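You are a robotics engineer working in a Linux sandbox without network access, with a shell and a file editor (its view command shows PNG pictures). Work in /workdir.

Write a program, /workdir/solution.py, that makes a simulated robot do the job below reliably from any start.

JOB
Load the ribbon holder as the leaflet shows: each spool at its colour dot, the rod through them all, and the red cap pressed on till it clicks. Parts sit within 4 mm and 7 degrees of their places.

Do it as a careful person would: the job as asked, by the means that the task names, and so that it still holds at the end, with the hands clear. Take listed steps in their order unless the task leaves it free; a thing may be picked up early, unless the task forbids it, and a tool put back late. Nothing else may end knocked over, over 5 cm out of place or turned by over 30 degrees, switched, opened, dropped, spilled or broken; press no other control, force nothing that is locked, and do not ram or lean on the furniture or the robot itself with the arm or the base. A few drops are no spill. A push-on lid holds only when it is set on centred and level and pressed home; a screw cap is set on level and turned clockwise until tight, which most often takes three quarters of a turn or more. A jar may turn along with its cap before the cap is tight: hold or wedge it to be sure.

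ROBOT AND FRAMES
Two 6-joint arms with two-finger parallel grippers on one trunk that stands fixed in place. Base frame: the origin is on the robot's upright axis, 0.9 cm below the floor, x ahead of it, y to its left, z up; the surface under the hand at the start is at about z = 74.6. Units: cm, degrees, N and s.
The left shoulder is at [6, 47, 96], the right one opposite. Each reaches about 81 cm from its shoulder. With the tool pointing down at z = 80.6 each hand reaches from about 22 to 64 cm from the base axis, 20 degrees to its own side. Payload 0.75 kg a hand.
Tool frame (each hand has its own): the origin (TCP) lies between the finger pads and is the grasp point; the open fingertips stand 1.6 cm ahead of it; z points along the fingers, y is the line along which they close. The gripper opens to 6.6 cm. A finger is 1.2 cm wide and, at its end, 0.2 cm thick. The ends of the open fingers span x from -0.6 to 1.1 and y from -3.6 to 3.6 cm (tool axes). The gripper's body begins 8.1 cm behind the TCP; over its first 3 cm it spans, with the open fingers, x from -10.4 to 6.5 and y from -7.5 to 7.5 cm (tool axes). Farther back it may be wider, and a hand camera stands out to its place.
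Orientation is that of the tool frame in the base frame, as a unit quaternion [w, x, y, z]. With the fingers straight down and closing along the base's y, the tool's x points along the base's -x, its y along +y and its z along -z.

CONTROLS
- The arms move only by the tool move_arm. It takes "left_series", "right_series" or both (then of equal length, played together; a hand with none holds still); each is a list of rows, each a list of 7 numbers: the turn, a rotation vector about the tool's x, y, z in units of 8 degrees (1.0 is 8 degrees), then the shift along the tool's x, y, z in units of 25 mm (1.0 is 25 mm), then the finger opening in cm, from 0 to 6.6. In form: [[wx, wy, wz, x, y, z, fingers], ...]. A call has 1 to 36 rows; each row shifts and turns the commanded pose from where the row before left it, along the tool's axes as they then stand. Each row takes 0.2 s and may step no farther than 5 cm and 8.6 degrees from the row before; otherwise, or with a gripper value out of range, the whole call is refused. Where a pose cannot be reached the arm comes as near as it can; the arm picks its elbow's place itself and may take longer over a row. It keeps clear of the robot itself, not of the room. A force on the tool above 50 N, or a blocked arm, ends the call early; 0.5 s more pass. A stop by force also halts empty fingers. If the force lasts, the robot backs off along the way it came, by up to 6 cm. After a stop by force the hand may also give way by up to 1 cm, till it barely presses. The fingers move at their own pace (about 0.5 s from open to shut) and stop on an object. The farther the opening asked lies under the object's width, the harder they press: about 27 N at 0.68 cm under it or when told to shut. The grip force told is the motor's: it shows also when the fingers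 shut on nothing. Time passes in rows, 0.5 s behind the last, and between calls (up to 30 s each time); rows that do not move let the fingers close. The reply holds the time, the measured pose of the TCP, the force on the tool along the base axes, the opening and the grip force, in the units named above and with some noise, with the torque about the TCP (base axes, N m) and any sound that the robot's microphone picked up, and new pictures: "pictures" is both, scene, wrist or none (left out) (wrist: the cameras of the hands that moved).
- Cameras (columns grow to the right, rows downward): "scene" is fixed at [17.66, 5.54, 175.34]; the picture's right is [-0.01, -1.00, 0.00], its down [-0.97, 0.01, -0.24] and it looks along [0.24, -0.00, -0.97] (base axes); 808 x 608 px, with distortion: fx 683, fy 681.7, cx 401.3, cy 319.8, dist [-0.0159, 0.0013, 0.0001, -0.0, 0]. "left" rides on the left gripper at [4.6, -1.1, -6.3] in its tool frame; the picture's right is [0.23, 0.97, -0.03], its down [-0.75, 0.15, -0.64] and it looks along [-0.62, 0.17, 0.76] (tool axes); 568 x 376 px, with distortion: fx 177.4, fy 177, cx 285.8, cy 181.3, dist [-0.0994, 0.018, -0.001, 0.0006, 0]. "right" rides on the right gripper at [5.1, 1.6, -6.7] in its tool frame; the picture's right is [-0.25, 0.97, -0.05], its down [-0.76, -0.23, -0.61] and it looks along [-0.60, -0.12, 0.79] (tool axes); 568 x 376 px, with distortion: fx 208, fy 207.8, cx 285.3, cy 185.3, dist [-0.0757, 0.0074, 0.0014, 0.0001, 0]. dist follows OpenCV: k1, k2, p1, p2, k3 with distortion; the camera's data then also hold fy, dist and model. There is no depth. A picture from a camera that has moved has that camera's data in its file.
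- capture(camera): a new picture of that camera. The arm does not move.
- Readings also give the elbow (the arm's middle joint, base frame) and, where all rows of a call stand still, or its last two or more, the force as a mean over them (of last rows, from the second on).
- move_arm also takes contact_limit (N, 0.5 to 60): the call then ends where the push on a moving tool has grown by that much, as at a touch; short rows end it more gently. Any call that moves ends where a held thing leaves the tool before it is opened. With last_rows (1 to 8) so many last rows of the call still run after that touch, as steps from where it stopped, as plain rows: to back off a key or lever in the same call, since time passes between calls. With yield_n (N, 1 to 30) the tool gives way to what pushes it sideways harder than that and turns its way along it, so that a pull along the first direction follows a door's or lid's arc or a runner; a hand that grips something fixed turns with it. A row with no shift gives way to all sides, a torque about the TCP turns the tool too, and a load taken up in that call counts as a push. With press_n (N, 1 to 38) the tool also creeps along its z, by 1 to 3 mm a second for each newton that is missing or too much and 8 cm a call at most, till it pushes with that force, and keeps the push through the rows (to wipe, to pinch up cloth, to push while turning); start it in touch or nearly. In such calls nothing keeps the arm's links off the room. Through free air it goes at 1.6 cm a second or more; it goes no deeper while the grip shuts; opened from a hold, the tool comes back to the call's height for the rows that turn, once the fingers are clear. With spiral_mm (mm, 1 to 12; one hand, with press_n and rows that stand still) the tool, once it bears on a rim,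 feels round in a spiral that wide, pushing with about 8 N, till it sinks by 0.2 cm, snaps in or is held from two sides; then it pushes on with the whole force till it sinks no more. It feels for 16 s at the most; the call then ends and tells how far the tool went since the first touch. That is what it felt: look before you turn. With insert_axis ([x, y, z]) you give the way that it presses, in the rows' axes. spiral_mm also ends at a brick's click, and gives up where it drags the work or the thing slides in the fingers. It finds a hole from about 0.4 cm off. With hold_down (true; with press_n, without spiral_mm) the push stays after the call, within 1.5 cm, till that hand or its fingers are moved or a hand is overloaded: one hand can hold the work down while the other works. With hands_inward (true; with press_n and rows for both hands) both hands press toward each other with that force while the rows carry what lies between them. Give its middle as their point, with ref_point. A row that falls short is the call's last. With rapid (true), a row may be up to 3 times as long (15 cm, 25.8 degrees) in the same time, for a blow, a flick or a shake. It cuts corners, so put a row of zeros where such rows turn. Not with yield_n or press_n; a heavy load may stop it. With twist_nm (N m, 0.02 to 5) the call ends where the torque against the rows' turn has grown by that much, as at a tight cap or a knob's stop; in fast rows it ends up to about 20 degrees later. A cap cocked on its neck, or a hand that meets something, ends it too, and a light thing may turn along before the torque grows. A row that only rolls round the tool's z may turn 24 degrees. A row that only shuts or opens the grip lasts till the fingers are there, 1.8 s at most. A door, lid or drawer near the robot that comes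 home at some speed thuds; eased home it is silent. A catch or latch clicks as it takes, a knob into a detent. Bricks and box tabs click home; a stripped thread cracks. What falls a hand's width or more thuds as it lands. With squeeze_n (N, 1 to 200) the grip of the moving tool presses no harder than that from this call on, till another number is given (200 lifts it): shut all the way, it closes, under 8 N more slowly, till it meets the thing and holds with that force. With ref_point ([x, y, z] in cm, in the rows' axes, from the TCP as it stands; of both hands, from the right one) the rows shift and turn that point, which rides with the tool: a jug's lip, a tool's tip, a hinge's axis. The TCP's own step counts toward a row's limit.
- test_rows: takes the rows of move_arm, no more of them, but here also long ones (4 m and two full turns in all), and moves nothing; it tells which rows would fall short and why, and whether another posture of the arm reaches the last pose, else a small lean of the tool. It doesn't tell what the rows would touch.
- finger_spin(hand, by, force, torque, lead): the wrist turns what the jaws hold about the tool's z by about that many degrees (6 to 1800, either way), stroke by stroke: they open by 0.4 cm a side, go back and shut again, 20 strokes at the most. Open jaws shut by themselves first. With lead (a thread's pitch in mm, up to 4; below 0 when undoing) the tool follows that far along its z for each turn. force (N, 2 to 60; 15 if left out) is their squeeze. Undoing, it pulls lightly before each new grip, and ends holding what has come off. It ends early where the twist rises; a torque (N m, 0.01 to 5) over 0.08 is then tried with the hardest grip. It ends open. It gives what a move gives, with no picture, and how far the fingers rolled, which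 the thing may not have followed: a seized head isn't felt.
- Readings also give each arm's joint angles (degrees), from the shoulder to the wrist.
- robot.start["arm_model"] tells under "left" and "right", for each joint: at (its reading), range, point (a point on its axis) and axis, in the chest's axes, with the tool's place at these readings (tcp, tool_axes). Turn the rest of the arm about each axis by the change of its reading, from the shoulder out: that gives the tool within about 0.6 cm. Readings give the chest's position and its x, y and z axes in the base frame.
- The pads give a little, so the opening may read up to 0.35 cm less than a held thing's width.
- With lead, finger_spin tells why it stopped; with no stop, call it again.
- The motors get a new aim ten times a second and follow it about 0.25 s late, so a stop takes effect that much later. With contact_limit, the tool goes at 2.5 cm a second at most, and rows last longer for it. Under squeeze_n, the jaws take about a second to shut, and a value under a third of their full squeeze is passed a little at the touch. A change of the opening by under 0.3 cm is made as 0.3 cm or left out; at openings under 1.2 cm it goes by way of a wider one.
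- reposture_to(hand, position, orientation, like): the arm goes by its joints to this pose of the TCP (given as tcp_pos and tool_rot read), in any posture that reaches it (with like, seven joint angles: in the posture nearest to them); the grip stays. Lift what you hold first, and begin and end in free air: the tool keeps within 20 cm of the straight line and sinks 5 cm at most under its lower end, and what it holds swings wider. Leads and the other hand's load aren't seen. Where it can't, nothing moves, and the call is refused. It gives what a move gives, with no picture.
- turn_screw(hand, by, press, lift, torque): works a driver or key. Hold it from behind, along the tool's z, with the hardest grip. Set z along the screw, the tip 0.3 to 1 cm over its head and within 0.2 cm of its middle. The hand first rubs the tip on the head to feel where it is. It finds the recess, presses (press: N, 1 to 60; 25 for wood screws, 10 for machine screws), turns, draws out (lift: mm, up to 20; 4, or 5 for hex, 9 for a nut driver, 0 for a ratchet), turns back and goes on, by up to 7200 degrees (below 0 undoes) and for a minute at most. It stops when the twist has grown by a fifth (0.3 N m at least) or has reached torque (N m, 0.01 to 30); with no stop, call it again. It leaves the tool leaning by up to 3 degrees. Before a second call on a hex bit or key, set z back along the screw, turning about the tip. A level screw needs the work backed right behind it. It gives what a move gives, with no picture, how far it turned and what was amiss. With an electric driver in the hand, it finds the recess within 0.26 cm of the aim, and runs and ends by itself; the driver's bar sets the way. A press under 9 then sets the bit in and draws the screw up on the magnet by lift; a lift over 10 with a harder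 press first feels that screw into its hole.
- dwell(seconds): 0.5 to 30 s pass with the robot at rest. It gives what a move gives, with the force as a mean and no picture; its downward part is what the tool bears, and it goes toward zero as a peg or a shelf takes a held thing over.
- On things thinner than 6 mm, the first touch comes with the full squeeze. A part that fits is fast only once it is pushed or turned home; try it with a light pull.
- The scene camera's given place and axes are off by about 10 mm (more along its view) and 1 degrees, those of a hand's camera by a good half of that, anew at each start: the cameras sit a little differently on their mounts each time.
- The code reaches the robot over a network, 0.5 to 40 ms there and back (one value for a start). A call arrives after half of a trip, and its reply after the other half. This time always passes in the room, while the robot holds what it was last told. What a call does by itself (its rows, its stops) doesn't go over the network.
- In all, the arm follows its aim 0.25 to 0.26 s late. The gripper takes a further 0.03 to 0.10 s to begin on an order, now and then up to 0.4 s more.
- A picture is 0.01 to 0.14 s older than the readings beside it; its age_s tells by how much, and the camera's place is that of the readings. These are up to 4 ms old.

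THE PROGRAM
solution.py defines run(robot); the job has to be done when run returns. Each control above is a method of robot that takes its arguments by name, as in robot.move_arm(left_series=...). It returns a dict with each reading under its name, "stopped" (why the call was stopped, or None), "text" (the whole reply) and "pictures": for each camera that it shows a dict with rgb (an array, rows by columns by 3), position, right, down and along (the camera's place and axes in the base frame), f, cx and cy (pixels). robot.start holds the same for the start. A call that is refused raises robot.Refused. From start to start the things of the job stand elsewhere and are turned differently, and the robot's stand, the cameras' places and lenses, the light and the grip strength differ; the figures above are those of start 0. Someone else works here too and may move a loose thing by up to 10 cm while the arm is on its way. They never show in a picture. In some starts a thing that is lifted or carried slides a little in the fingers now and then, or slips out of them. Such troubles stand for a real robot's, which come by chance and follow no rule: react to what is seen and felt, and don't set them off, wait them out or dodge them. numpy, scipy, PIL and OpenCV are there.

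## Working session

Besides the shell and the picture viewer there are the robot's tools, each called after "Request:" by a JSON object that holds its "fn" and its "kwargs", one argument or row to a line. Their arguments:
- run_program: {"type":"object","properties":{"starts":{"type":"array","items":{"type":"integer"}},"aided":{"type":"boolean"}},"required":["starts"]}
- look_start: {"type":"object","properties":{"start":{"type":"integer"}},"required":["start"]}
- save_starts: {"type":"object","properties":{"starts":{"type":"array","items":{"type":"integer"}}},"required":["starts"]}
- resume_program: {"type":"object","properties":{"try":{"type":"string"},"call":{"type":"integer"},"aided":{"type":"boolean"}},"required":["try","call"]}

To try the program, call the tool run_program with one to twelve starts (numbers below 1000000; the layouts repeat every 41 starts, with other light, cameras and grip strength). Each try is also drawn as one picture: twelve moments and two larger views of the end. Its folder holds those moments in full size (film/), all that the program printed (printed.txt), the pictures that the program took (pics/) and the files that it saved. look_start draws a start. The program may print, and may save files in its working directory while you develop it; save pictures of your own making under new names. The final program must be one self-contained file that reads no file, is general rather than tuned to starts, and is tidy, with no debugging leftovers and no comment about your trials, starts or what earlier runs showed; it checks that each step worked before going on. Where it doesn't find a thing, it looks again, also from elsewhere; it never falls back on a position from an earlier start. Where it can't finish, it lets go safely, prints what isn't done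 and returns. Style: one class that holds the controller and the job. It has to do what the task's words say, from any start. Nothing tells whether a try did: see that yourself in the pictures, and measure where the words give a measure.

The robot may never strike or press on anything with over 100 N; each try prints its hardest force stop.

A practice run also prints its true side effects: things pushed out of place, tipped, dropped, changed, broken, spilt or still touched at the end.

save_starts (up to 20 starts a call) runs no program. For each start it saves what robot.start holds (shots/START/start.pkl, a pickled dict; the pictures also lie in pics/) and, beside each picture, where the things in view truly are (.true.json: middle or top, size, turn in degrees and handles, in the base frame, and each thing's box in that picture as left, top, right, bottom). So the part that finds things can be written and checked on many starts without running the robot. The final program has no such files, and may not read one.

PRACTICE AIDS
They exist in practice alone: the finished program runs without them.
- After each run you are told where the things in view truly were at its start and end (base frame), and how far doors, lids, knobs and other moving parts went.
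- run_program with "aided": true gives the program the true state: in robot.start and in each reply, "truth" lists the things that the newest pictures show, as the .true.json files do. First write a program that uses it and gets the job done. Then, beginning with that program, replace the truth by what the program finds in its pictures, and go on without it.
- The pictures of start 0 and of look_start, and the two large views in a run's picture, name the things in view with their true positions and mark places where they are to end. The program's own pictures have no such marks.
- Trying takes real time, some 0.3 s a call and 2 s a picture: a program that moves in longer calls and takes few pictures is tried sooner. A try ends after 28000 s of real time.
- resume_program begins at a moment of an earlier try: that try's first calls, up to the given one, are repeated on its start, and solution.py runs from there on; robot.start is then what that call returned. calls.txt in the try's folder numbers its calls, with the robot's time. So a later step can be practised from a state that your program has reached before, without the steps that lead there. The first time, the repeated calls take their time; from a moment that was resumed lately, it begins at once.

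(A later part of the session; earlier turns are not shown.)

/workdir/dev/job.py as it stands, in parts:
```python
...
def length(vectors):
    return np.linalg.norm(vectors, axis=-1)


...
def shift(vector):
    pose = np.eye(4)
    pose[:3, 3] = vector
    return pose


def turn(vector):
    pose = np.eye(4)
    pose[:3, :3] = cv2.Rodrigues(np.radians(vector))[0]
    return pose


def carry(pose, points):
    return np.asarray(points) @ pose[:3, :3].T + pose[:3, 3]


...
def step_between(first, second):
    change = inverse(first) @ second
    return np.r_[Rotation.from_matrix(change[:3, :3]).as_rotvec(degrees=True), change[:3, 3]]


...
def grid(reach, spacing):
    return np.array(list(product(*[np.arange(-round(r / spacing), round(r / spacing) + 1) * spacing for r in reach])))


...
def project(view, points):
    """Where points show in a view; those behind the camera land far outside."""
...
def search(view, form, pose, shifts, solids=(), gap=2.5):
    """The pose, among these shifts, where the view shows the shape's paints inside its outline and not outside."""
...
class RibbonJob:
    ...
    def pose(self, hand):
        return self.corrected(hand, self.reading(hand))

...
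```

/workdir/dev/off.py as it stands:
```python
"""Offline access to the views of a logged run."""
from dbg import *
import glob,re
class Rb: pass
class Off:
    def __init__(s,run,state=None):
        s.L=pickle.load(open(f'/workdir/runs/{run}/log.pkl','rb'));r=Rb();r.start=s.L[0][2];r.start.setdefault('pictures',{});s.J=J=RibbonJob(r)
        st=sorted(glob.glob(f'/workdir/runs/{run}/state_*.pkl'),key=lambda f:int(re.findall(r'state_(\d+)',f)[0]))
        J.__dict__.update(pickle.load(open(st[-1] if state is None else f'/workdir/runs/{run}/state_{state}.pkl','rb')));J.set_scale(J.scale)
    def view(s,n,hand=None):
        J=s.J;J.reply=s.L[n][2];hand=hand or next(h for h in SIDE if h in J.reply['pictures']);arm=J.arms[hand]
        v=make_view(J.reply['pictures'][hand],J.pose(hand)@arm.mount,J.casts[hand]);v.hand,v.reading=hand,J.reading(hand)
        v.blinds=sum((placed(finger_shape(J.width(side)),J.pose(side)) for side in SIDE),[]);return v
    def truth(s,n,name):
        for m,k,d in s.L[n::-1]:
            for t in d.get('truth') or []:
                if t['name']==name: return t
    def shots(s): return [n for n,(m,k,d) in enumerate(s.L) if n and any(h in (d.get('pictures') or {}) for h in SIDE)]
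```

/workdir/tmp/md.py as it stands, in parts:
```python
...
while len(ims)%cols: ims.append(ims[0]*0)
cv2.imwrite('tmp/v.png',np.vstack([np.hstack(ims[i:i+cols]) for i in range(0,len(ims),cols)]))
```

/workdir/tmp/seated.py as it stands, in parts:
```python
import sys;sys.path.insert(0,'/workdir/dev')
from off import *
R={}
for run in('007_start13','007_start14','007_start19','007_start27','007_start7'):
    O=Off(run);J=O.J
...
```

Request:
{"fn": "run_program", "kwargs": {
  "starts": [7,19,13,27,0,14],
  "aided": true
}}

```text
start 7: the program ran to its end; ended at 692 s after 330 calls; force stops 2, the hardest at 50 N; side effects: none; picture: runs/008_start7/film.png
truly, at the start (base frame, cm): ribbon holder middle [43.1, -3.5, 81.1], turned 135.0 degrees; red ribbon spool middle [46.7, 28.2, 79.3], turned -12.0 degrees; black ribbon spool middle [49.1, 21.9, 79.3], turned 25.0 degrees; blue ribbon spool middle [34.9, -23.8, 79.3], turned 65.0 degrees; green ribbon spool middle [54.0, -22.6, 79.3], turned -65.0 degrees; yellow ribbon spool middle [44.7, -29.5, 79.3], turned -67.0 degrees; ribbon rod middle [33.9, 14.0, 80.3], turned -174.0 degrees; rod end cap middle [36.2, -12.2, 79.8], turned 6.0 degrees; blue project board middle [45.9, -2.5, 78.9], turned -84.0 degrees; leaflet middle [71.4, 0.3, 90.9], turned -84.0 degrees
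truly, at the end (base frame, cm): ribbon holder middle [41.7, -9.7, 81.1], turned -90.0 degrees; red ribbon spool middle [41.7, -4.5, 82.1], turned 180.0 degrees; black ribbon spool middle [49.3, 22.2, 79.3], turned 26.0 degrees; blue ribbon spool middle [42.6, -9.7, 81.9], turned -9.0 degrees; green ribbon spool middle [54.0, -22.6, 79.3], turned -65.0 degrees; yellow ribbon spool middle [41.7, -14.9, 82.1], turned 180.0 degrees; ribbon rod middle [33.9, 14.0, 80.3], turned -174.0 degrees; rod end cap middle [36.3, -12.2, 79.8], turned 6.0 degrees
Trouble: the yellow spool does not go into its slot.
Trouble: a move was stopped (stopped in row 3 (left hand): the force on the tool passed its limit at 50 N (the readings are from a
Trouble: a move was stopped (stopped in row 3 (left hand): the force on the tool passed its limit at 50 N (the readings are from a
Not fitted: green spool, black spool, rod, cap.
calls 330 real 724 cpu 26 sim 691.9

start 19: the program ran to its end; ended at 980 s after 433 calls; force stops 0; side effects: none; picture: runs/008_start19/film.png
truly, at the start (base frame, cm): ribbon holder middle [44.7, -15.4, 78.3], turned 64.0 degrees; red ribbon spool middle [57.6, 17.0, 76.5], turned 133.0 degrees; green ribbon spool middle [57.2, -4.3, 76.5], turned -90.0 degrees; yellow ribbon spool middle [50.3, -31.4, 76.5], turned 44.0 degrees; black ribbon spool middle [28.1, -28.9, 76.4], turned 178.0 degrees; blue ribbon spool middle [46.2, -38.4, 76.5], turned 25.0 degrees; ribbon rod middle [38.0, 6.2, 77.5], turned 174.0 degrees; rod end cap middle [35.1, -18.4, 77.0], turned 174.0 degrees; blue project board middle [46.0, -11.4, 76.2], turned -96.0 degrees; leaflet middle [73.8, -17.5, 88.2], turned -97.0 degrees
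truly, at the end (base frame, cm): ribbon holder middle [43.2, -1.9, 78.3], turned -92.0 degrees; red ribbon spool middle [43.4, 3.0, 79.3], turned 178.0 degrees; green ribbon spool middle [43.3, 0.6, 79.3], turned 178.0 degrees; yellow ribbon spool middle [43.2, -1.9, 79.3], turned -2.0 degrees; black ribbon spool middle [43.1, -4.3, 79.3], turned -2.0 degrees; blue ribbon spool middle [43.1, -6.7, 79.3], turned 178.0 degrees; ribbon rod middle [43.2, -1.5, 79.3], turned -2.0 degrees; rod end cap middle [36.6, -14.6, 76.4], turned 180.0 degrees; blue project board middle [46.0, -11.4, 76.2], turned -96.0 degrees
Trouble: the fingers did not get the rod.
Trouble: the rod is not where it was.
Trouble: the rod is not where it was.
Not fitted: cap.
calls 433 real 875 cpu 32 sim 980.4

start 13: the program ran to its end; ended at 109 s after 38 calls; force stops 0; side effects: none; picture: runs/008_start13/film.png
truly, at the start (base frame, cm): ribbon holder middle [46.8, -1.4, 83.4], turned -84.0 degrees; red ribbon spool middle [41.8, -26.3, 81.5], turned 17.0 degrees; black ribbon spool middle [52.1, 26.4, 81.5], turned 141.0 degrees; green ribbon spool middle [55.7, 7.4, 81.5], turned 151.0 degrees; yellow ribbon spool middle [51.4, -30.9, 81.5], turned 74.0 degrees; blue ribbon spool middle [58.1, -8.5, 81.5], turned 30.0 degrees; ribbon rod middle [34.6, 16.7, 82.5], turned -179.0 degrees; rod end cap middle [34.7, -7.9, 82.1], turned 1.0 degrees; blue project board middle [45.0, 0.4, 81.2], turned -89.0 degrees; leaflet middle [72.1, 2.6, 93.2], turned -87.0 degrees
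truly, at the end (base frame, cm): ribbon holder middle [41.9, 6.6, 83.4], turned -84.0 degrees; red ribbon spool middle [41.8, -26.3, 81.5], turned 17.0 degrees; black ribbon spool middle [52.1, 26.4, 81.5], turned 141.0 degrees; green ribbon spool middle [55.7, 7.4, 81.5], turned 151.0 degrees; yellow ribbon spool middle [51.4, -30.9, 81.5], turned 74.0 degrees; blue ribbon spool middle [58.1, -8.5, 81.5], turned 30.0 degrees; ribbon rod middle [34.6, 16.7, 82.5], turned -179.0 degrees; rod end cap middle [34.7, -7.9, 82.1], turned 1.0 degrees; blue project board middle [45.0, 0.4, 81.2], turned -89.0 degrees; leaflet middle [72.1, 2.6, 93.2], turned -87.0 degrees
Trouble: the views of the holder disagree.
Traceback (most recent call last):
KeyError: 'left'
calls 38 real 76 cpu 6 sim 108.8

start 27: the program ran to its end; ended at 971 s after 437 calls; force stops 0; side effects: none; picture: runs/008_start27/film.png
truly, at the start (base frame, cm): ribbon holder middle [45.7, 1.8, 78.9], turned -91.0 degrees; red ribbon spool middle [35.6, -23.0, 77.1], turned 27.0 degrees; blue ribbon spool middle [30.7, -18.5, 77.1], turned 16.0 degrees; yellow ribbon spool middle [45.3, -15.6, 77.1], turned 55.0 degrees; black ribbon spool middle [54.5, 22.9, 77.1], turned 90.0 degrees; green ribbon spool middle [50.4, 40.5, 77.1], turned -62.0 degrees; ribbon rod middle [36.1, 25.4, 78.1], turned -5.0 degrees; rod end cap middle [33.3, 0.3, 77.6], turned -5.0 degrees; blue project board middle [44.3, 7.5, 76.8], turned -95.0 degrees
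truly, at the end (base frame, cm): ribbon holder middle [37.3, 9.5, 78.9], turned -87.0 degrees; red ribbon spool middle [37.1, 14.4, 79.8], turned -177.0 degrees; blue ribbon spool middle [37.2, 12.0, 79.8], turned 3.0 degrees; yellow ribbon spool middle [37.3, 9.5, 79.8], turned 3.0 degrees; black ribbon spool middle [37.5, 7.0, 79.8], turned -177.0 degrees; green ribbon spool middle [37.6, 4.6, 79.8], turned 3.0 degrees; ribbon rod middle [37.3, 9.6, 79.8], turned -177.0 degrees; rod end cap middle [37.7, 1.2, 79.8], turned -177.0 degrees
Trouble: the rod is not where it was.
Trouble: the rod is not where it was.
Trouble: a move was stopped (stopped in row 2 (right hand): the arm was blocked; the commanded pose is now the measured one).
Not fitted: cap.
calls 437 real 855 cpu 30 sim 970.5

start 0: the program ran to its end; ended at 108 s after 39 calls; force stops 0; side effects: none; picture: runs/008_start0/film.png
truly, at the start (base frame, cm): ribbon holder middle [44.4, -7.3, 78.1], turned 96.0 degrees; red ribbon spool middle [48.5, 13.0, 76.2], turned -33.0 degrees; green ribbon spool middle [51.3, 31.9, 76.2], turned -140.0 degrees; blue ribbon spool middle [49.4, -28.1, 76.2], turned -121.0 degrees; yellow ribbon spool middle [60.9, -23.0, 76.2], turned -37.0 degrees; black ribbon spool middle [35.4, -29.8, 76.2], turned 111.0 degrees; ribbon rod middle [36.1, 15.0, 77.2], turned 4.0 degrees; rod end cap middle [37.3, -9.5, 76.8], turned 4.0 degrees; blue project board middle [47.0, -0.8, 75.9], turned -86.0 degrees
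truly, at the end (base frame, cm): ribbon holder middle [50.9, -13.5, 78.1], turned 96.0 degrees; red ribbon spool middle [48.5, 13.0, 76.2], turned -33.0 degrees; green ribbon spool middle [51.3, 31.9, 76.2], turned -140.0 degrees; blue ribbon spool middle [49.4, -28.1, 76.2], turned -121.0 degrees; yellow ribbon spool middle [60.9, -23.0, 76.2], turned -37.0 degrees; black ribbon spool middle [35.4, -29.8, 76.2], turned 111.0 degrees; ribbon rod middle [36.1, 15.0, 77.2], turned 4.0 degrees; rod end cap middle [37.3, -9.5, 76.8], turned 4.0 degrees; blue project board middle [47.0, -0.8, 75.9], turned -86.0 degrees; leaflet middle [76.0, -1.2, 87.9], turned -84.0 degrees
Trouble: the views of the holder disagree.
Traceback (most recent call last):
KeyError: 'left'
calls 39 real 79 cpu 7 sim 108.2

start 14: the program ran to its end; ended at 626 s after 297 calls; force stops 0; side effects: none; picture: runs/008_start14/film.png
truly, at the start (base frame, cm): ribbon holder middle [48.9, -10.4, 80.5], turned -97.0 degrees; red ribbon spool middle [61.6, 11.6, 78.5], turned -2.0 degrees; black ribbon spool middle [56.4, 21.3, 78.5], turned -1.0 degrees; blue ribbon spool middle [59.8, -40.1, 78.5], turned -1.0 degrees; green ribbon spool middle [50.5, -28.8, 78.5], turned -90.0 degrees; yellow ribbon spool middle [62.9, -31.7, 78.5], turned 125.0 degrees; ribbon rod middle [38.4, 10.0, 79.6], turned -177.0 degrees; rod end cap middle [39.2, -15.5, 79.1], turned 3.0 degrees; blue project board middle [49.8, -6.6, 78.2], turned -87.0 degrees; leaflet middle [77.4, -5.1, 90.1], turned -87.0 degrees
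truly, at the end (base frame, cm): ribbon holder middle [45.7, -2.9, 80.5], turned -89.0 degrees; red ribbon spool middle [45.6, 2.1, 81.5], turned 1.0 degrees; black ribbon spool middle [56.4, 21.3, 78.5], turned -1.0 degrees; blue ribbon spool middle [45.7, -2.8, 81.5], turned -179.0 degrees; green ribbon spool middle [45.7, -5.4, 81.5], turned -179.0 degrees; yellow ribbon spool middle [45.7, -7.9, 81.5], turned 1.0 degrees; ribbon rod middle [45.7, -2.7, 81.6], turned 1.0 degrees
Trouble: the rod is not where it was.
Trouble: the rod is not where it was.
Trouble: the rod is not where it was.
Not fitted: rod, cap.
calls 297 real 580 cpu 25 sim 626.1
```

```bash
cd /workdir && grep -n "RAISED\|missing ->" runs/008_start{7,14}/log.txt | cut -c1-170; sed -n '/seat_spool(3)/,/RAISED/p' runs/008_start7/log.txt | sed -n '20,62p' | cut -c1-175
```

```text
runs/008_start7/log.txt:131:    missing -> [0, 3, 2, 4, 1, 'rod', 'cap']
runs/008_start7/log.txt:160:    missing -> [0, 3, 2, 4, 1, 'rod', 'cap']
runs/008_start7/log.txt:231:    missing -> [3, 2, 4, 1, 'rod', 'cap']
runs/008_start7/log.txt:354:RAISED the yellow spool does not go into its slot in seat_spool
runs/008_start7/log.txt:373:    missing -> [3, 2, 4, 1, 'rod', 'cap']
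runs/008_start7/log.txt:452:    missing -> [2, 4, 1, 'rod', 'cap']
runs/008_start7/log.txt:546:    missing -> [4, 1, 'rod', 'cap']
runs/008_start7/log.txt:591:RAISED a move was stopped (stopped in row 3 (left hand): the force on the tool passed its limit at 50 N (the readings are from after the stop)
runs/008_start7/log.txt:611:    missing -> [4, 1, 'rod', 'cap']
runs/008_start7/log.txt:649:RAISED a move was stopped (stopped in row 3 (left hand): the force on the tool passed its limit at 50 N (the readings are from after the stop)
runs/008_start14/log.txt:128:    missing -> [0, 3, 2, 4, 1, 'rod', 'cap']
runs/008_start14/log.txt:156:    missing -> [0, 3, 2, 4, 1, 'rod', 'cap']
runs/008_start14/log.txt:209:    missing -> [3, 2, 4, 1, 'rod', 'cap']
runs/008_start14/log.txt:281:    missing -> [2, 4, 1, 'rod', 'cap']
runs/008_start14/log.txt:350:    missing -> [1, 'rod', 'cap']
runs/008_start14/log.txt:403:    missing -> ['rod', 'cap']
runs/008_start14/log.txt:502:    missing -> ['rod', 'cap']
runs/008_start14/log.txt:544:    missing -> ['rod', 'cap']
runs/008_start14/log.txt:555:RAISED the rod is not where it was in pick
runs/008_start14/log.txt:564:    missing -> ['rod', 'cap']
runs/008_start14/log.txt:575:RAISED the rod is not where it was in pick
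runs/008_start14/log.txt:584:    missing -> ['rod', 'cap']
runs/008_start14/log.txt:601:RAISED the rod is not where it was in pick
        fit 62 c111 yellow spool 46 0.71 at [33.99 -7.36 88.36] ax -91.0/-5.8 d [-0.    5.66 -1.13 -0.4  -0.04 -0.41] err [ 0.29  0.64 -0.44] true yaw 178.0 tilt 90
      [111] try_slot(right)
      ~[112] yellow ribbon spool [33.7, -8.0, 88.8] -> [42.6, -7.9, 88.7] yaw -146.0 tilt 84
        [111] travel(right,[43.14 -8.38 89.02]) ..112 miss [-0.09 -0.2  -0.17] [0.4  0.02 0.84] F [-2.7, -1.5, 1.2]
          fit 63 c113 holder 129 0.84 at [43.05 -2.51 78.09] ax -89.8/-0.1 d [-0.06 -0.09 -0.13  0.06  0.05  0.02] err [ 0.35  0.39 -0.04] true yaw -90.0 tilt 0
      ~[114] yellow ribbon spool [42.7, -7.9, 88.7] -> [42.8, -7.5, 88.4] yaw -142.0 tilt 85
        [113] settle(right,[43.18 -8.42 88.35],[0. 0. 1.],.) ..115 miss [-0.    0.04 -0.01] [-0.03 -0.24  0.06] F [0.7, 1.1, 2.0]
        [115] lower_spool(right,-0.50,3.70)
      ~[116] yellow ribbon spool [42.8, -7.7, 88.2] -> [42.7, -7.7, 86.2] yaw -142.0 tilt 84
          [115] slide(right,[43.17 -8.42 86.25],0.30) ..116 miss [-0.1   0.08  0.1 ] [ 0.11 -0.04 -0.19] F [0.2, 1.2, 3.0]
        lower_spool -> True
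      ~[117] yellow ribbon spool [42.7, -7.7, 86.2] -> [42.7, -7.8, 85.1] yaw -145.0 tilt 85
        [116] slide(right,[43.17 -8.75 85.05],0.50) ..117 miss [-0.08  0.27  0.15] [ 0.05  0.49 -0.05] F [1.4, 2.8, 3.4]
          fit 64 c118 holder 146 0.92 at [43.02 -2.57 78.09] ax -89.8/-0.3 d [ 0.    0.26 -0.02  0.06 -0.03  0.  ] err [ 0.32  0.33 -0.03] true yaw -90.0 tilt 0
      ~[119] ribbon holder [42.7, -2.9, 81.1] -> [42.6, -3.3, 81.1] yaw -90.0 tilt 0
      ~[119] red ribbon spool [42.7, 2.2, 82.1] -> [42.6, 1.8, 82.1] yaw 180.0 tilt 90
      ~[119] yellow ribbon spool [42.7, -7.8, 85.1] -> [42.8, -8.2, 84.3] yaw -146.0 tilt 85
        [118] settle(right,[43.14 -9.   84.22],[0. 0. 1.],.,5) ..121 miss [ 0.05 -0.03 -0.08] [0.1  0.24 0.35] F [1.7, 0.0, 3.8]
        [121] lower_spool(right,0,0.10)
      ~[122] yellow ribbon spool [42.8, -8.4, 84.0] -> [42.7, -8.2, 83.4] yaw -145.0 tilt 85
          [121] slide(right,[43.13 -8.99 82.62],0.30) ..122 miss [-0.01  0.13  0.9 ] [-0.07  0.6  -0.52] F [-2.4, -2.9, 12.2]
        lower_spool -> False
      ~[123] yellow ribbon spool [42.7, -8.2, 83.4] -> [42.4, -8.4, 84.7] yaw -141.0 tilt 84
        [122] slide(right,[43.14 -8.84 85.02],0.50) ..123 miss [-0.31 -0.17 -0.14] [ 1.03 -0.85 -0.59] F [2.2, -0.1, -4.9]
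          fit 65 c124 holder 128 0.88 at [42.85 -3.32 78.1 ] ax -90.4/-0.1 d [ 0.02 -0.22 -0.58  0.75 -0.17  0.01] err [ 0.35  0.28 -0.03] true yaw -91.0 tilt 0
      ~[125] ribbon holder [42.5, -3.6, 81.1] -> [42.5, -4.0, 81.1] yaw -90.0 tilt 0
      ~[125] red ribbon spool [42.6, 1.5, 82.1] -> [42.5, 1.1, 82.1] yaw 180.0 tilt 90
      ~[125] yellow ribbon spool [42.4, -8.4, 84.8] -> [42.4, -9.0, 84.2] yaw -142.0 tilt 84
        [124] settle(right,[42.9  -9.8  84.25],[0. 0. 1.],.,5) ..129 miss [ 0.01  0.04 -0.12] [ 0.18 -0.25  0.26] F [-1.3, -0.9, 3.0]
        [129] lower_spool(right,0.07,0.10)
      ~[130] yellow ribbon spool [42.5, -9.1, 84.0] -> [42.6, -8.8, 83.4] yaw -147.0 tilt 86
          [129] slide(right,[42.89 -9.79 82.65],0.30) ..130 miss [0.08 0.28 0.85] [-0.52  1.01 -0.43] F [-3.2, -4.0, 11.8]
        lower_spool -> False
      ~[131] yellow ribbon spool [42.6, -8.8, 83.4] -> [42.4, -9.0, 84.9] yaw -141.0 tilt 84
        [130] slide(right,[42.9  -9.56 85.05],0.50) ..131 miss [-0.11 -0.14 -0.03] [ 0.66 -0.35 -1.01] F [0.4, -0.6, -5.4]
          fit 66 c132 holder 122 0.83 at [42.72 -4.14 78.1 ] ax -90.4/-0.0 d [-0.07 -0.08 -0.    0.82 -0.13  0.01] err [ 0.32  0.26 -0.02] true yaw -91.0 tilt 0
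      ~[133] yellow ribbon spool [42.4, -9.0, 84.9] -> [42.3, -9.6, 84.4] yaw -144.0 tilt 85
      ~[134] ribbon holder [42.4, -4.6, 81.1] -> [42.3, -5.0, 81.1] yaw -91.0 tilt 0
      ~[134] red ribbon spool [42.4, 0.5, 82.1] -> [42.4, 0.1, 82.1] yaw 179.0 tilt 90
      ~[134] yellow ribbon spool [42.3, -9.6, 84.4] -> [42.3, -9.9, 84.0] yaw -142.0 tilt 84
        [132] settle(right,[ 42.77 -10.47  84.27],[0. 0. 1.],.,5) ..137 miss [0.01 0.07 0.15] [-0.43  0.05 -0.05] F [1.3, 0.3, 3.4]
        [137] lower_spool(right,-0.07,0.10)
      ~[138] yellow ribbon spool [42.4, -9.7, 84.3] -> [42.3, -9.4, 83.4] yaw -149.0 tilt 86
```

```bash
cd /workdir && sed -n '/seat_spool(3)/,/RAISED/p' runs/008_start7/log.txt | sed -n '8,20p' | cut -c1-175; grep -A1 "gauge" runs/008_start{7,14,19,27}/log.txt | grep fit | cut -c1-200; sed -n 572,592p runs/008_start7/log.txt | cut -c1-175
```

```text
        [102] pick(right,3,.,[ 44.94 -28.98  80.11])
          [102] travel(right,[ 42.98 -25.55  84.64]) ..103 miss [0.66 0.42 0.36] [-1.55 -0.46  1.04] F [1.4, 0.5, 2.9]
            fit 60 c104 yellow spool 124 1.00 at [ 44.92 -29.03  79.12] ax -38.7/89.4 d [ 0.   -3.39 -0.09  0.04 -0.04  0.11] err [ 0.22  0.47 -0.18] true yaw -67.0 tilt 0
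          [104] slide(right,[ 43.25 -26.12  83.37]) ..105 miss [-0.05 -0.18  0.08] [ 0.35 -0.27 -0.19] F [2.2, 0.2, 3.5]
          [105] settle(right,[ 43.77 -27.03  82.3 ],[-0.52  0.91  1.07],0.15) ..106 miss [ 0.    0.1  -0.05] [-0.2   0.22 -0.4 ] F [-0.1, 1.6, 3.2]
            fit 61 c107 yellow spool 117 0.94 at [ 44.92 -29.08  79.09] ax 31.6/89.3 d [-0.   -0.57  0.45 -0.02 -0.03 -0.04] err [ 0.22  0.42 -0.21] true yaw -67.0 tilt 0
          [107] slide(right,[ 44.82 -28.89  80.13],0.50) ..108 miss [-0.1  -0.09 -0.  ] [-0.21  0.02  0.29] F [0.3, 0.3, 2.5]
          [108] open_to(right,3.97,0.40) -> 5.04
      fetch -> right
      ~[110] yellow ribbon spool [44.5, -29.6, 79.3] -> [33.7, -8.0, 88.9] yaw 177.0 tilt 90
      [109] travel(right,[34.07 -8.58 89.02]) ..110 miss [-0.05 -0.09 -0.1 ] [0.13 0.01 0.12] F [-0.8, -0.3, 3.9]
      [110] gauge(right)
        fit 62 c111 yellow spool 46 0.71 at [33.99 -7.36 88.36] ax -91.0/-5.8 d [-0.    5.66 -1.13 -0.4  -0.04 -0.41] err [ 0.29  0.64 -0.44] true yaw 178.0 tilt 90
runs/008_start7/log.txt-        fit 53 c72 red spool 73 1.00 at [34.37  2.49 88.86] ax -90.5/-0.8 d [-0.    0.36 -0.46  0.01  0.02 -0.05] err [ 0.27  0.49 -0.14] true yaw 179.0 tilt 90
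runs/008_start7/log.txt-        fit 62 c111 yellow spool 46 0.71 at [33.99 -7.36 88.36] ax -91.0/-5.8 d [-0.    5.66 -1.13 -0.4  -0.04 -0.41] err [ 0.29  0.64 -0.44] true yaw 178.0 tilt 90
runs/008_start7/log.txt-        fit 67 c140 yellow spool 45 0.67 at [33.81 -9.17 89.08] ax -91.1/0.2 d [ 0.   -0.32 -0.8  -0.02  0.01 -0.04] err [ 0.31  0.63 -0.52] true yaw -144.0 tilt 85
runs/008_start7/log.txt-        fit 76 c187 yellow spool 46 0.69 at [ 33.14 -11.95  88.5 ] ax -91.5/-5.3 d [-0.    5.38 -1.35 -0.41 -0.05 -0.41] err [ 0.34  0.65 -0.4 ] true yaw 180.0 tilt 90
runs/008_start7/log.txt-        fit 85 c230 blue spool 44 0.68 at [32.54 -9.05 87.83] ax -91.1/-4.7 d [-0.    5.62 -0.49 -0.42 -0.04 -0.51] err [ 0.34  0.65 -0.47] true yaw 0.0 tilt 89
runs/008_start7/log.txt-        fit 90 c249 blue spool 45 0.67 at [33.   -9.33 88.79] ax -90.1/0.3 d [ 0.   -0.19 -0.35 -0.03 -0.01 -0.06] err [ 0.3   0.67 -0.61] true yaw 0.0 tilt 84
runs/008_start7/log.txt-        fit 97 c275 black spool 54 0.78 at [32.88 -6.6  88.46] ax -89.8/-0.6 d [-0.   -0.21  0.27 -0.03  0.02 -0.06] err [ 0.28  0.4  -0.14] true yaw 4.0 tilt 90
runs/008_start7/log.txt-        fit 104 c310 black spool 62 0.84 at [33.24 -6.69 88.6 ] ax -89.3/-1.0 d [-0.   -0.04  0.41 -0.    0.01 -0.02] err [ 0.24  0.41 -0.2 ] true yaw -179.0 tilt 89
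runs/008_start14/log.txt-        fit 50 c66 red spool 70 0.89 at [37.22  4.13 88.31] ax -89.8/-0.1 d [-0.    0.33  0.05 -0.1   0.02 -0.08] err [0.02 0.33 0.01] true yaw 3.0 tilt 90
runs/008_start14/log.txt-        fit 57 c93 yellow spool 54 0.79 at [36.97 -6.01 87.9 ] ax -90.0/-2.1 d [ 0.    2.38  0.1  -0.09 -0.04 -0.27] err [-0.13  0.29 -0.2 ] true yaw 2.0 tilt 90
runs/008_start14/log.txt-        fit 66 c134 blue spool 44 0.71 at [37.15 -2.12 88.35] ax -91.2/-3.9 d [-0.    4.   -0.32 -0.2  -0.   -0.2 ] err [-0.05  0.28 -0.25] true yaw 180.0 tilt 90
runs/008_start14/log.txt-        fit 75 c172 green spool 47 0.72 at [36.56 -4.27 87.96] ax -90.6/-3.9 d [-0.    3.25 -0.47 -0.2  -0.02 -0.3 ] err [-0.04  0.33 -0.24] true yaw 180.0 tilt 91
runs/008_start19/log.txt-        fit 51 c71 red spool 60 0.88 at [34.45  2.4  86.71] ax -89.5/0.5 d [-0.    0.49 -0.1   0.01  0.01 -0.09] err [-0.25  0.1   0.31] true yaw -180.0 tilt 90
runs/008_start19/log.txt-        fit 56 c99 red spool 59 0.88 at [34.52  2.86 86.75] ax -90.4/0.3 d [-0.    0.28  0.04  0.   -0.01 -0.01] err [-0.18  0.06  0.35] true yaw 180.0 tilt 90
runs/008_start19/log.txt-        fit 65 c137 blue spool 55 0.74 at [34.44 -6.39 86.07] ax -90.3/1.2 d [-0.   -0.27  0.08  0.    0.02 -0.1 ] err [-0.06  0.21  0.17] true yaw 180.0 tilt 89
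runs/008_start19/log.txt-        fit 70 c158 blue spool 54 0.73 at [34.21 -6.57 86.53] ax -90.2/0.2 d [-0.    0.05 -0.04  0.    0.    0.01] err [-0.09  0.13  0.23] true yaw 179.0 tilt 90
runs/008_start19/log.txt-        fit 78 c191 yellow spool 80 0.87 at [34.12 -1.8  86.25] ax -90.7/0.9 d [-0.   -0.53  0.5  -0.01  0.01 -0.08] err [-0.08  0.1   0.25] true yaw -1.0 tilt 89
runs/008_start19/log.txt-        fit 85 c219 green spool 76 0.88 at [34.18  0.67 86.  ] ax -90.5/0.5 d [-0.    0.01  0.61  0.01  0.02 -0.12] err [-0.12  0.17  0.2 ] true yaw 178.0 tilt 90
runs/008_start19/log.txt-        fit 92 c245 black spool 80 0.94 at [33.93 -4.27 85.99] ax -91.2/1.2 d [ 0.   -0.26 -0.28 -0.02  0.01 -0.19] err [-0.07  0.13  0.19] true yaw -9.0 tilt 89
runs/008_start27/log.txt-        fit 46 c56 red spool 55 0.82 at [37.46  6.46 86.37] ax -92.0/1.3 d [ 0.   -0.07 -0.1  -0.01  0.01 -0.02] err [ 0.76 -0.34  0.07] true yaw 179.0 tilt 89
runs/008_start27/log.txt-        fit 54 c86 green spool 43 0.68 at [37.04 -2.65 85.9 ] ax -91.3/2.8 d [-0.   -3.42  0.04  0.18 -0.01 -0.21] err [ 0.34 -0.35 -0.2 ] true yaw -1.0 tilt 89
runs/008_start27/log.txt-        fit 62 c122 yellow spool 43 0.68 at [36.91  2.6  86.24] ax -94.6/-3.0 d [-0.    3.76 -0.29 -0.2  -0.03 -0.32] err [ 0.71 -0.2  -0.26] true yaw -4.0 tilt 89
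runs/008_start27/log.txt-        fit 71 c166 blue spool 43 0.66 at [36.85  5.22 85.89] ax -94.2/-2.7 d [-0.    2.73 -0.16 -0.24 -0.03 -0.39] err [ 0.75 -0.18 -0.21] true yaw -3.0 tilt 90
runs/008_start27/log.txt-        fit 78 c197 black spool 57 0.86 at [37.16  0.01 86.5 ] ax -93.9/0.4 d [-0.   -0.45  0.23 -0.03  0.   -0.06] err [ 0.36 -0.19 -0.  ] true yaw 177.0 tilt 90
      ~[279] black ribbon spool [41.7, -7.4, 88.1] -> [41.7, -7.0, 87.9] yaw 3.0 tilt 90
      ~[280] black ribbon spool [41.7, -7.0, 87.9] -> [41.8, -7.3, 88.1] yaw 7.0 tilt 89
        [277] settle(left,[41.96 -5.85 88.02],[0. 0. 1.],.) ..280 miss [ 0.13 -0.16  0.21] [-0.16 -0.06 -0.04] F [2.1, -1.9, 3.5]
        [280] lower_spool(left,0.00,3.70)
      ~[281] black ribbon spool [41.8, -7.3, 88.1] -> [41.6, -7.1, 85.7] yaw 6.0 tilt 89
      ~[281] blue ribbon spool [41.7, -8.5, 81.9] -> [41.7, -8.2, 81.9] yaw -9.0 tilt 0
          [280] slide(left,[41.96 -5.82 85.92],0.30) ..281 miss [-0.14  0.07 -0.05] [0.02 0.02 0.03] F [2.1, -1.9, 3.9]
        lower_spool -> True
      ~[282] blue ribbon spool [41.7, -8.2, 81.9] -> [41.8, -8.4, 81.9] yaw -9.0 tilt 5
        [281] slide(left,[41.95 -5.8  84.72],0.50) ..282 miss [-0.04 -0.1   0.85] [ 0.11  0.78 -0.01] F [-6.5, 8.9, 6.5]
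      ~[283] blue ribbon spool [41.8, -8.4, 81.9] -> [41.8, -8.5, 81.9] yaw -8.0 tilt 10
          fit 99 c283 holder 97 0.89 at [41.96 -9.21 78.09] ax -89.6/-0.4 d [ 0.09 -0.35  0.13  0.03 -0.   -0.01] err [ 0.26  0.39 -0.04] true yaw -90.0 tilt 0
      ~[284] black ribbon spool [41.7, -7.2, 85.4] -> [41.7, -7.6, 85.5] yaw -12.0 tilt 91
      ~[284] blue ribbon spool [41.8, -8.5, 81.9] -> [41.9, -8.8, 81.9] yaw -9.0 tilt 1
      ~[286] blue ribbon spool [41.9, -8.8, 81.9] -> [42.0, -8.8, 81.9] yaw -9.0 tilt 7
      ~[287] blue ribbon spool [42.0, -8.8, 81.9] -> [42.1, -8.7, 81.9] yaw -9.0 tilt 13
        [283] settle(left,[41.93 -5.79 83.89],[0. 0. 1.],.,5) ..288 miss [ 0.5  -0.15  1.53] [0.95 1.32 0.52] F [-4.9, 9.3, 39.7]
        [288] lower_spool(left,0,0.10)
  [289] !! stopped in row 3 (left hand): the force on the tool passed its limit at 50 N (the readings are from after the stop); the commanded pose is now the measured one {'st
RAISED a move was stopped (stopped in row 3 (left hand): the force on the tool passed its limit at 50 N (the readings are from after the stop); the commanded pose is now the m
Trouble: a move was stopped (stopped in row 3 (left hand): the force on the tool passed its limit at 50 N (the readings are from after the stop); the commanded pose is now the
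```

```bash
cd /workdir && cat > tmp/mm.py <<'EOF'
import sys,cv2,numpy as np
# usage: mm.py cols run:id ...
cols=int(sys.argv[1]);ims=[]
for a in sys.argv[2:]:
    if ':' in a: r,a=a.split(':');r=r.replace('_','_start')
    im=cv2.resize(cv2.imread(f'runs/{r}/dbg/{int(a):03d}.jpg' if a.isdigit() else f'runs/{r}/pics/{a}.png'),(568,376));ims.append(im)
while len(ims)%cols: ims.append(ims[0]*0)
cv2.imwrite('tmp/v.png',np.vstack([np.hstack(ims[i:i+cols]) for i in range(0,len(ims),cols)]))
EOF
rm -f tmp/v.png; python3 tmp/mm.py 3 008_7:53 62 85 008_14:66 008_19:78 008_27:54
```

```text
(no output)
```

View /workdir/tmp/v.png

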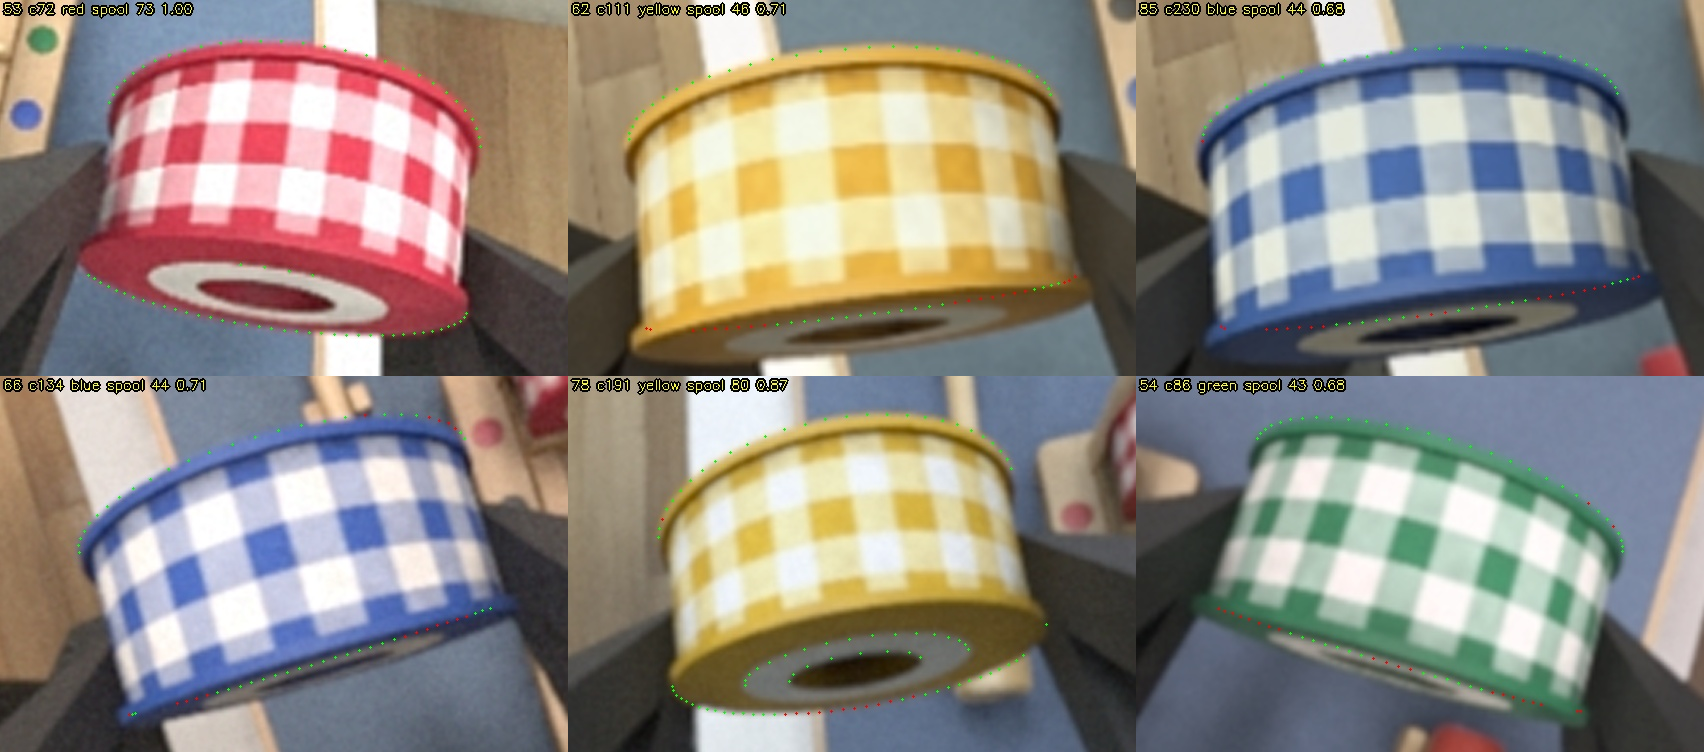

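```bash
cd /workdir && cat > tmp/gdata.py <<'EOF'
import sys;sys.path.insert(0,'/workdir/dev')
from off import *
def data():
  for run in('007_start13','007_start14','007_start19','007_start27','007_start7','008_start7','008_start14','008_start19','008_start27'):
    O=Off(run);J=O.J;f=f'/workdir/runs/{run}/log.txt'
    txt=open(f if os.path.exists(f) else f.replace('log.txt','printed.txt')).read()
    for m in re.finditer(r'gauge\((\w+)\)\n\s+fit \d+ c(\d+) (\w+) spool',txt):
        h,n,c=m[1],int(m[2]),{v:k for k,v in COLOURS.items()}[m[3]]
        v=O.view(n);yield run,n,v,J.shapes[c],J.pose(h),J.pose(h)@inverse(SPOOL_GRIPS[h].pose),c,O.truth(n,m[3]+' ribbon spool')
EOF
cat > tmp/g1.py <<'EOF'
from gdata import *
def cover_(v,form,pose,c,guess):
    hull=cv2.convexHull(project(v,carry(pose,form.edges[:,:3])).astype(np.int32));m=cv2.fillConvexPoly(np.zeros(v.brightness.shape,np.uint8),hull,1)
    out=cv2.dilate(m,np.ones((25,25)))>cv2.dilate(m,np.ones((5,5)))
    return (v.paints.argmax(0)==c)[out].mean()
for run,n,v,form,hand,guess,c,t in data():
    R=[]
    for tilt in(-8,0,8):
      for dx in(-.4,0,.4):
        s=guess@shift((dx,0,dx))@turn(tilt*Y);s,_=search(v,form,s,grid((.24,0,.24),.08)@hand[:3,:3].T)
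        f=fit([v],form,guess,np.array([.01,8,2,.5,.1,.5]),start=s);d=step_between(guess,f.pose)
        if all(length((d-r[2])/np.repeat([20,1],3))>.12 for r in R): R.append((f.share,cover_(v,form,f.pose,c,guess),d))
    R.sort(key=lambda r:-r[0])
    print(run[2:3]+run[9:],n,COLOURS[c][:5],t['tilt'],' | '.join(f'{a:.2f} {b:.2f} {d[1]:.0f},{d[3]:.1f},{d[5]:.1f}' for a,b,d in R[:3]))
EOF
cd tmp; OMP_NUM_THREADS=1 python3 g1.py 2>&1
```

```text
713 54 green 89 0.65 0.00 0,-0.1,-0.0 | 0.61 0.04 -4,0.2,-0.2 | 0.34 0.14 0,-0.8,-0.4
713 87 black 90 0.77 0.23 0,0.0,-0.0 | 0.27 0.36 1,-0.8,-0.1 | 0.24 0.36 0,-0.7,-0.4
713 111 yello 90 0.93 0.00 0,-0.0,-0.1 | 0.34 0.06 -1,0.7,-0.4
713 132 red 90 0.96 0.00 0,-0.0,0.0 | 0.47 0.16 -1,0.8,-0.0
713 164 red 89 0.96 0.00 1,-0.1,0.1 | 0.48 0.16 0,0.6,-0.3
713 209 blue 90 0.76 0.00 -0,-0.1,-0.0 | 0.70 0.00 2,-0.2,-0.1 | 0.25 0.04 -1,0.7,-0.3
714 68 blue 85 0.72 0.00 -4,-0.5,0.1 | 0.37 0.08 7,-0.4,-0.6 | 0.34 0.07 4,-0.3,-0.7
714 103 black 90 0.82 0.28 -0,0.1,0.2 | 0.58 0.35 -7,-0.1,-0.6 | 0.57 0.32 -4,0.3,0.0
714 138 green 90 0.69 0.00 -1,-0.2,-0.1 | 0.38 0.13 -1,0.6,-0.3
714 186 green 90 0.75 0.00 0,0.0,-1.2 | 0.32 0.00 -2,0.3,-0.7 | 0.29 0.00 -3,0.4,-0.5
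714 228 red 91 0.92 0.00 -0,-0.0,-0.0 | 0.60 0.08 -1,-0.0,-0.2 | 0.38 0.22 -9,-0.3,-0.6
714 252 yello 90 0.73 0.00 3,-0.2,-0.1 | 0.59 0.00 0,-0.0,0.1 | 0.23 0.02 2,0.6,-0.5
714 277 yello 91 0.88 0.01 4,-0.1,0.1 | 0.83 0.00 2,0.1,0.2 | 0.51 0.03 2,0.0,-0.1
714 302 yello 88 0.77 0.01 2,0.1,-0.1 | 0.66 0.00 -1,0.3,0.1 | 0.40 0.01 1,0.2,-0.2
719 71 yello 90 0.88 0.00 -0,-0.1,0.0 | 0.58 0.02 3,-0.4,-0.2
719 102 green 90 0.84 0.00 -0,0.1,-0.1 | 0.52 0.20 10,-0.6,-0.8
719 151 green 92 0.78 0.00 1,-0.0,-0.1 | 0.61 0.10 -6,0.5,-0.7 | 0.41 0.21 -3,-0.4,-1.1
719 180 black 89 0.91 0.24 -0,0.0,-0.1 | 0.63 0.23 2,-0.1,-0.2
719 205 red 89 0.90 0.00 1,0.0,-0.0 | 0.62 0.24 -6,-0.1,-1.4 | 0.37 0.18 -2,-0.6,-0.4
719 229 blue 89 0.80 0.00 -0,-0.0,-0.0 | 0.51 0.16 9,-0.8,-0.7
727 56 yello 89 0.68 0.00 3,-0.2,-0.3 | 0.63 0.00 -0,0.0,0.0
727 107 blue 90 0.68 0.01 3,-0.1,-0.3 | 0.64 0.00 0,0.1,-0.1
727 132 black 90 0.90 0.25 -0,-0.1,0.1 | 0.31 0.36 -1,-0.8,-0.4
727 157 red 89 0.84 0.00 0,0.0,0.0 | 0.64 0.02 3,-0.2,-0.3
727 249 green 89 0.76 0.05 -3,0.2,-0.2 | 0.69 0.01 -0,-0.0,0.0 | 0.47 0.07 -7,0.0,-0.0
727 292 green 90 0.67 0.02 0,0.0,0.1 | 0.58 0.04 4,-0.1,-0.0 | 0.48 0.10 1,0.0,-0.4
77 73 blue 90 0.72 0.06 6,-0.4,-0.4 | 0.67 0.00 -0,0.1,-0.0
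77 97 black 90 0.85 0.27 -0,-0.0,-0.1 | 0.43 0.40 -8,-0.4,-0.5 | 0.32 0.40 -3,-0.5,-0.6
77 121 green 90 0.68 0.10 7,-0.5,-0.4 | 0.68 0.00 0,-0.1,0.0
77 145 red 90 1.00 0.01 1,-0.2,-0.0 | 0.54 0.22 -8,-0.4,-0.8 | 0.23 0.15 12,0.6,0.1
87 72 red 90 1.00 0.00 0,-0.1,0.0 | 0.52 0.23 -8,-0.3,-0.8 | 0.19 0.20 -10,0.5,0.1
87 111 yello 90 0.71 0.01 6,-0.3,-0.4 | 0.65 0.00 0,0.1,0.0
87 140 yello 85 0.61 0.00 5,-0.2,-0.3 | 0.52 0.00 1,0.1,0.0
87 187 yello 90 0.63 0.01 5,-0.2,-0.3 | 0.61 0.00 0,0.1,-0.0 | 0.21 0.06 -7,-0.8,-0.1
87 230 blue 89 0.68 0.05 6,-0.3,-0.5 | 0.66 0.00 -0,0.1,-0.1
87 249 blue 84 0.65 0.00 -1,0.1,-0.1 | 0.63 0.05 5,-0.3,-0.5 | 0.53 0.00 2,-0.1,-0.2
87 275 black 90 0.78 0.30 -0,-0.1,-0.1 | 0.39 0.45 -9,-0.4,-0.8 | 0.19 0.29 10,0.5,0.5
87 310 black 89 0.84 0.27 -0,0.1,0.1 | 0.45 0.41 -9,-0.1,-0.5 | 0.38 0.43 6,-1.0,0.0
814 66 red 90 0.91 0.01 0,0.1,0.1 | 0.41 0.22 -8,-0.1,-0.5 | 0.32 0.17 1,-0.6,-0.2
814 93 yello 90 0.74 0.00 3,-0.1,-0.1 | 0.63 0.00 0,0.0,-0.0 | 0.28 0.03 -6,-0.4,0.4
814 134 blue 90 0.71 0.02 5,-0.3,-0.1 | 0.58 0.00 0,-0.1,0.0 | 0.30 0.02 1,0.6,-0.5
814 172 green 91 0.72 0.03 3,-0.2,-0.3 | 0.59 0.00 0,0.0,-0.1
819 71 red 90 0.87 0.00 1,-0.1,-0.1 | 0.68 0.23 -8,-0.2,-1.4 | 0.61 0.01 -2,0.1,-0.2
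819 99 red 90 0.88 0.00 1,-0.1,-0.1 | 0.64 0.24 -8,-0.2,-1.4 | 0.63 0.02 -2,0.1,-0.3
819 137 blue 89 0.74 0.00 -0,0.3,0.0 | 0.58 0.02 3,0.1,-0.2 | 0.53 0.14 9,-0.5,-0.6
819 158 blue 90 0.73 0.00 -0,0.3,0.0 | 0.58 0.02 3,0.0,-0.2 | 0.52 0.13 9,-0.4,-0.6
819 191 yello 89 0.87 0.00 -1,-0.0,-0.0 | 0.55 0.02 3,-0.3,-0.3
819 219 green 90 0.88 0.00 -1,0.1,-0.2 | 0.59 0.05 3,-0.2,-0.3
819 245 black 89 0.94 0.24 -0,-0.0,-0.0 | 0.63 0.23 2,-0.1,-0.1
827 56 red 89 0.82 0.00 -0,0.1,0.1
827 86 green 89 0.73 0.05 -3,0.2,-0.2 | 0.63 0.01 0,-0.1,0.0 | 0.42 0.00 4,-0.3,0.4
827 122 yello 89 0.68 0.00 0,-0.1,0.0 | 0.26 0.05 -1,0.7,-0.4
827 166 blue 90 0.69 0.01 3,-0.1,-0.3 | 0.62 0.00 0,0.1,-0.0 | 0.21 0.05 -10,-0.6,-0.0
827 197 black 90 0.86 0.25 -0,-0.1,0.2 | 0.32 0.36 -1,-0.8,-0.4
```

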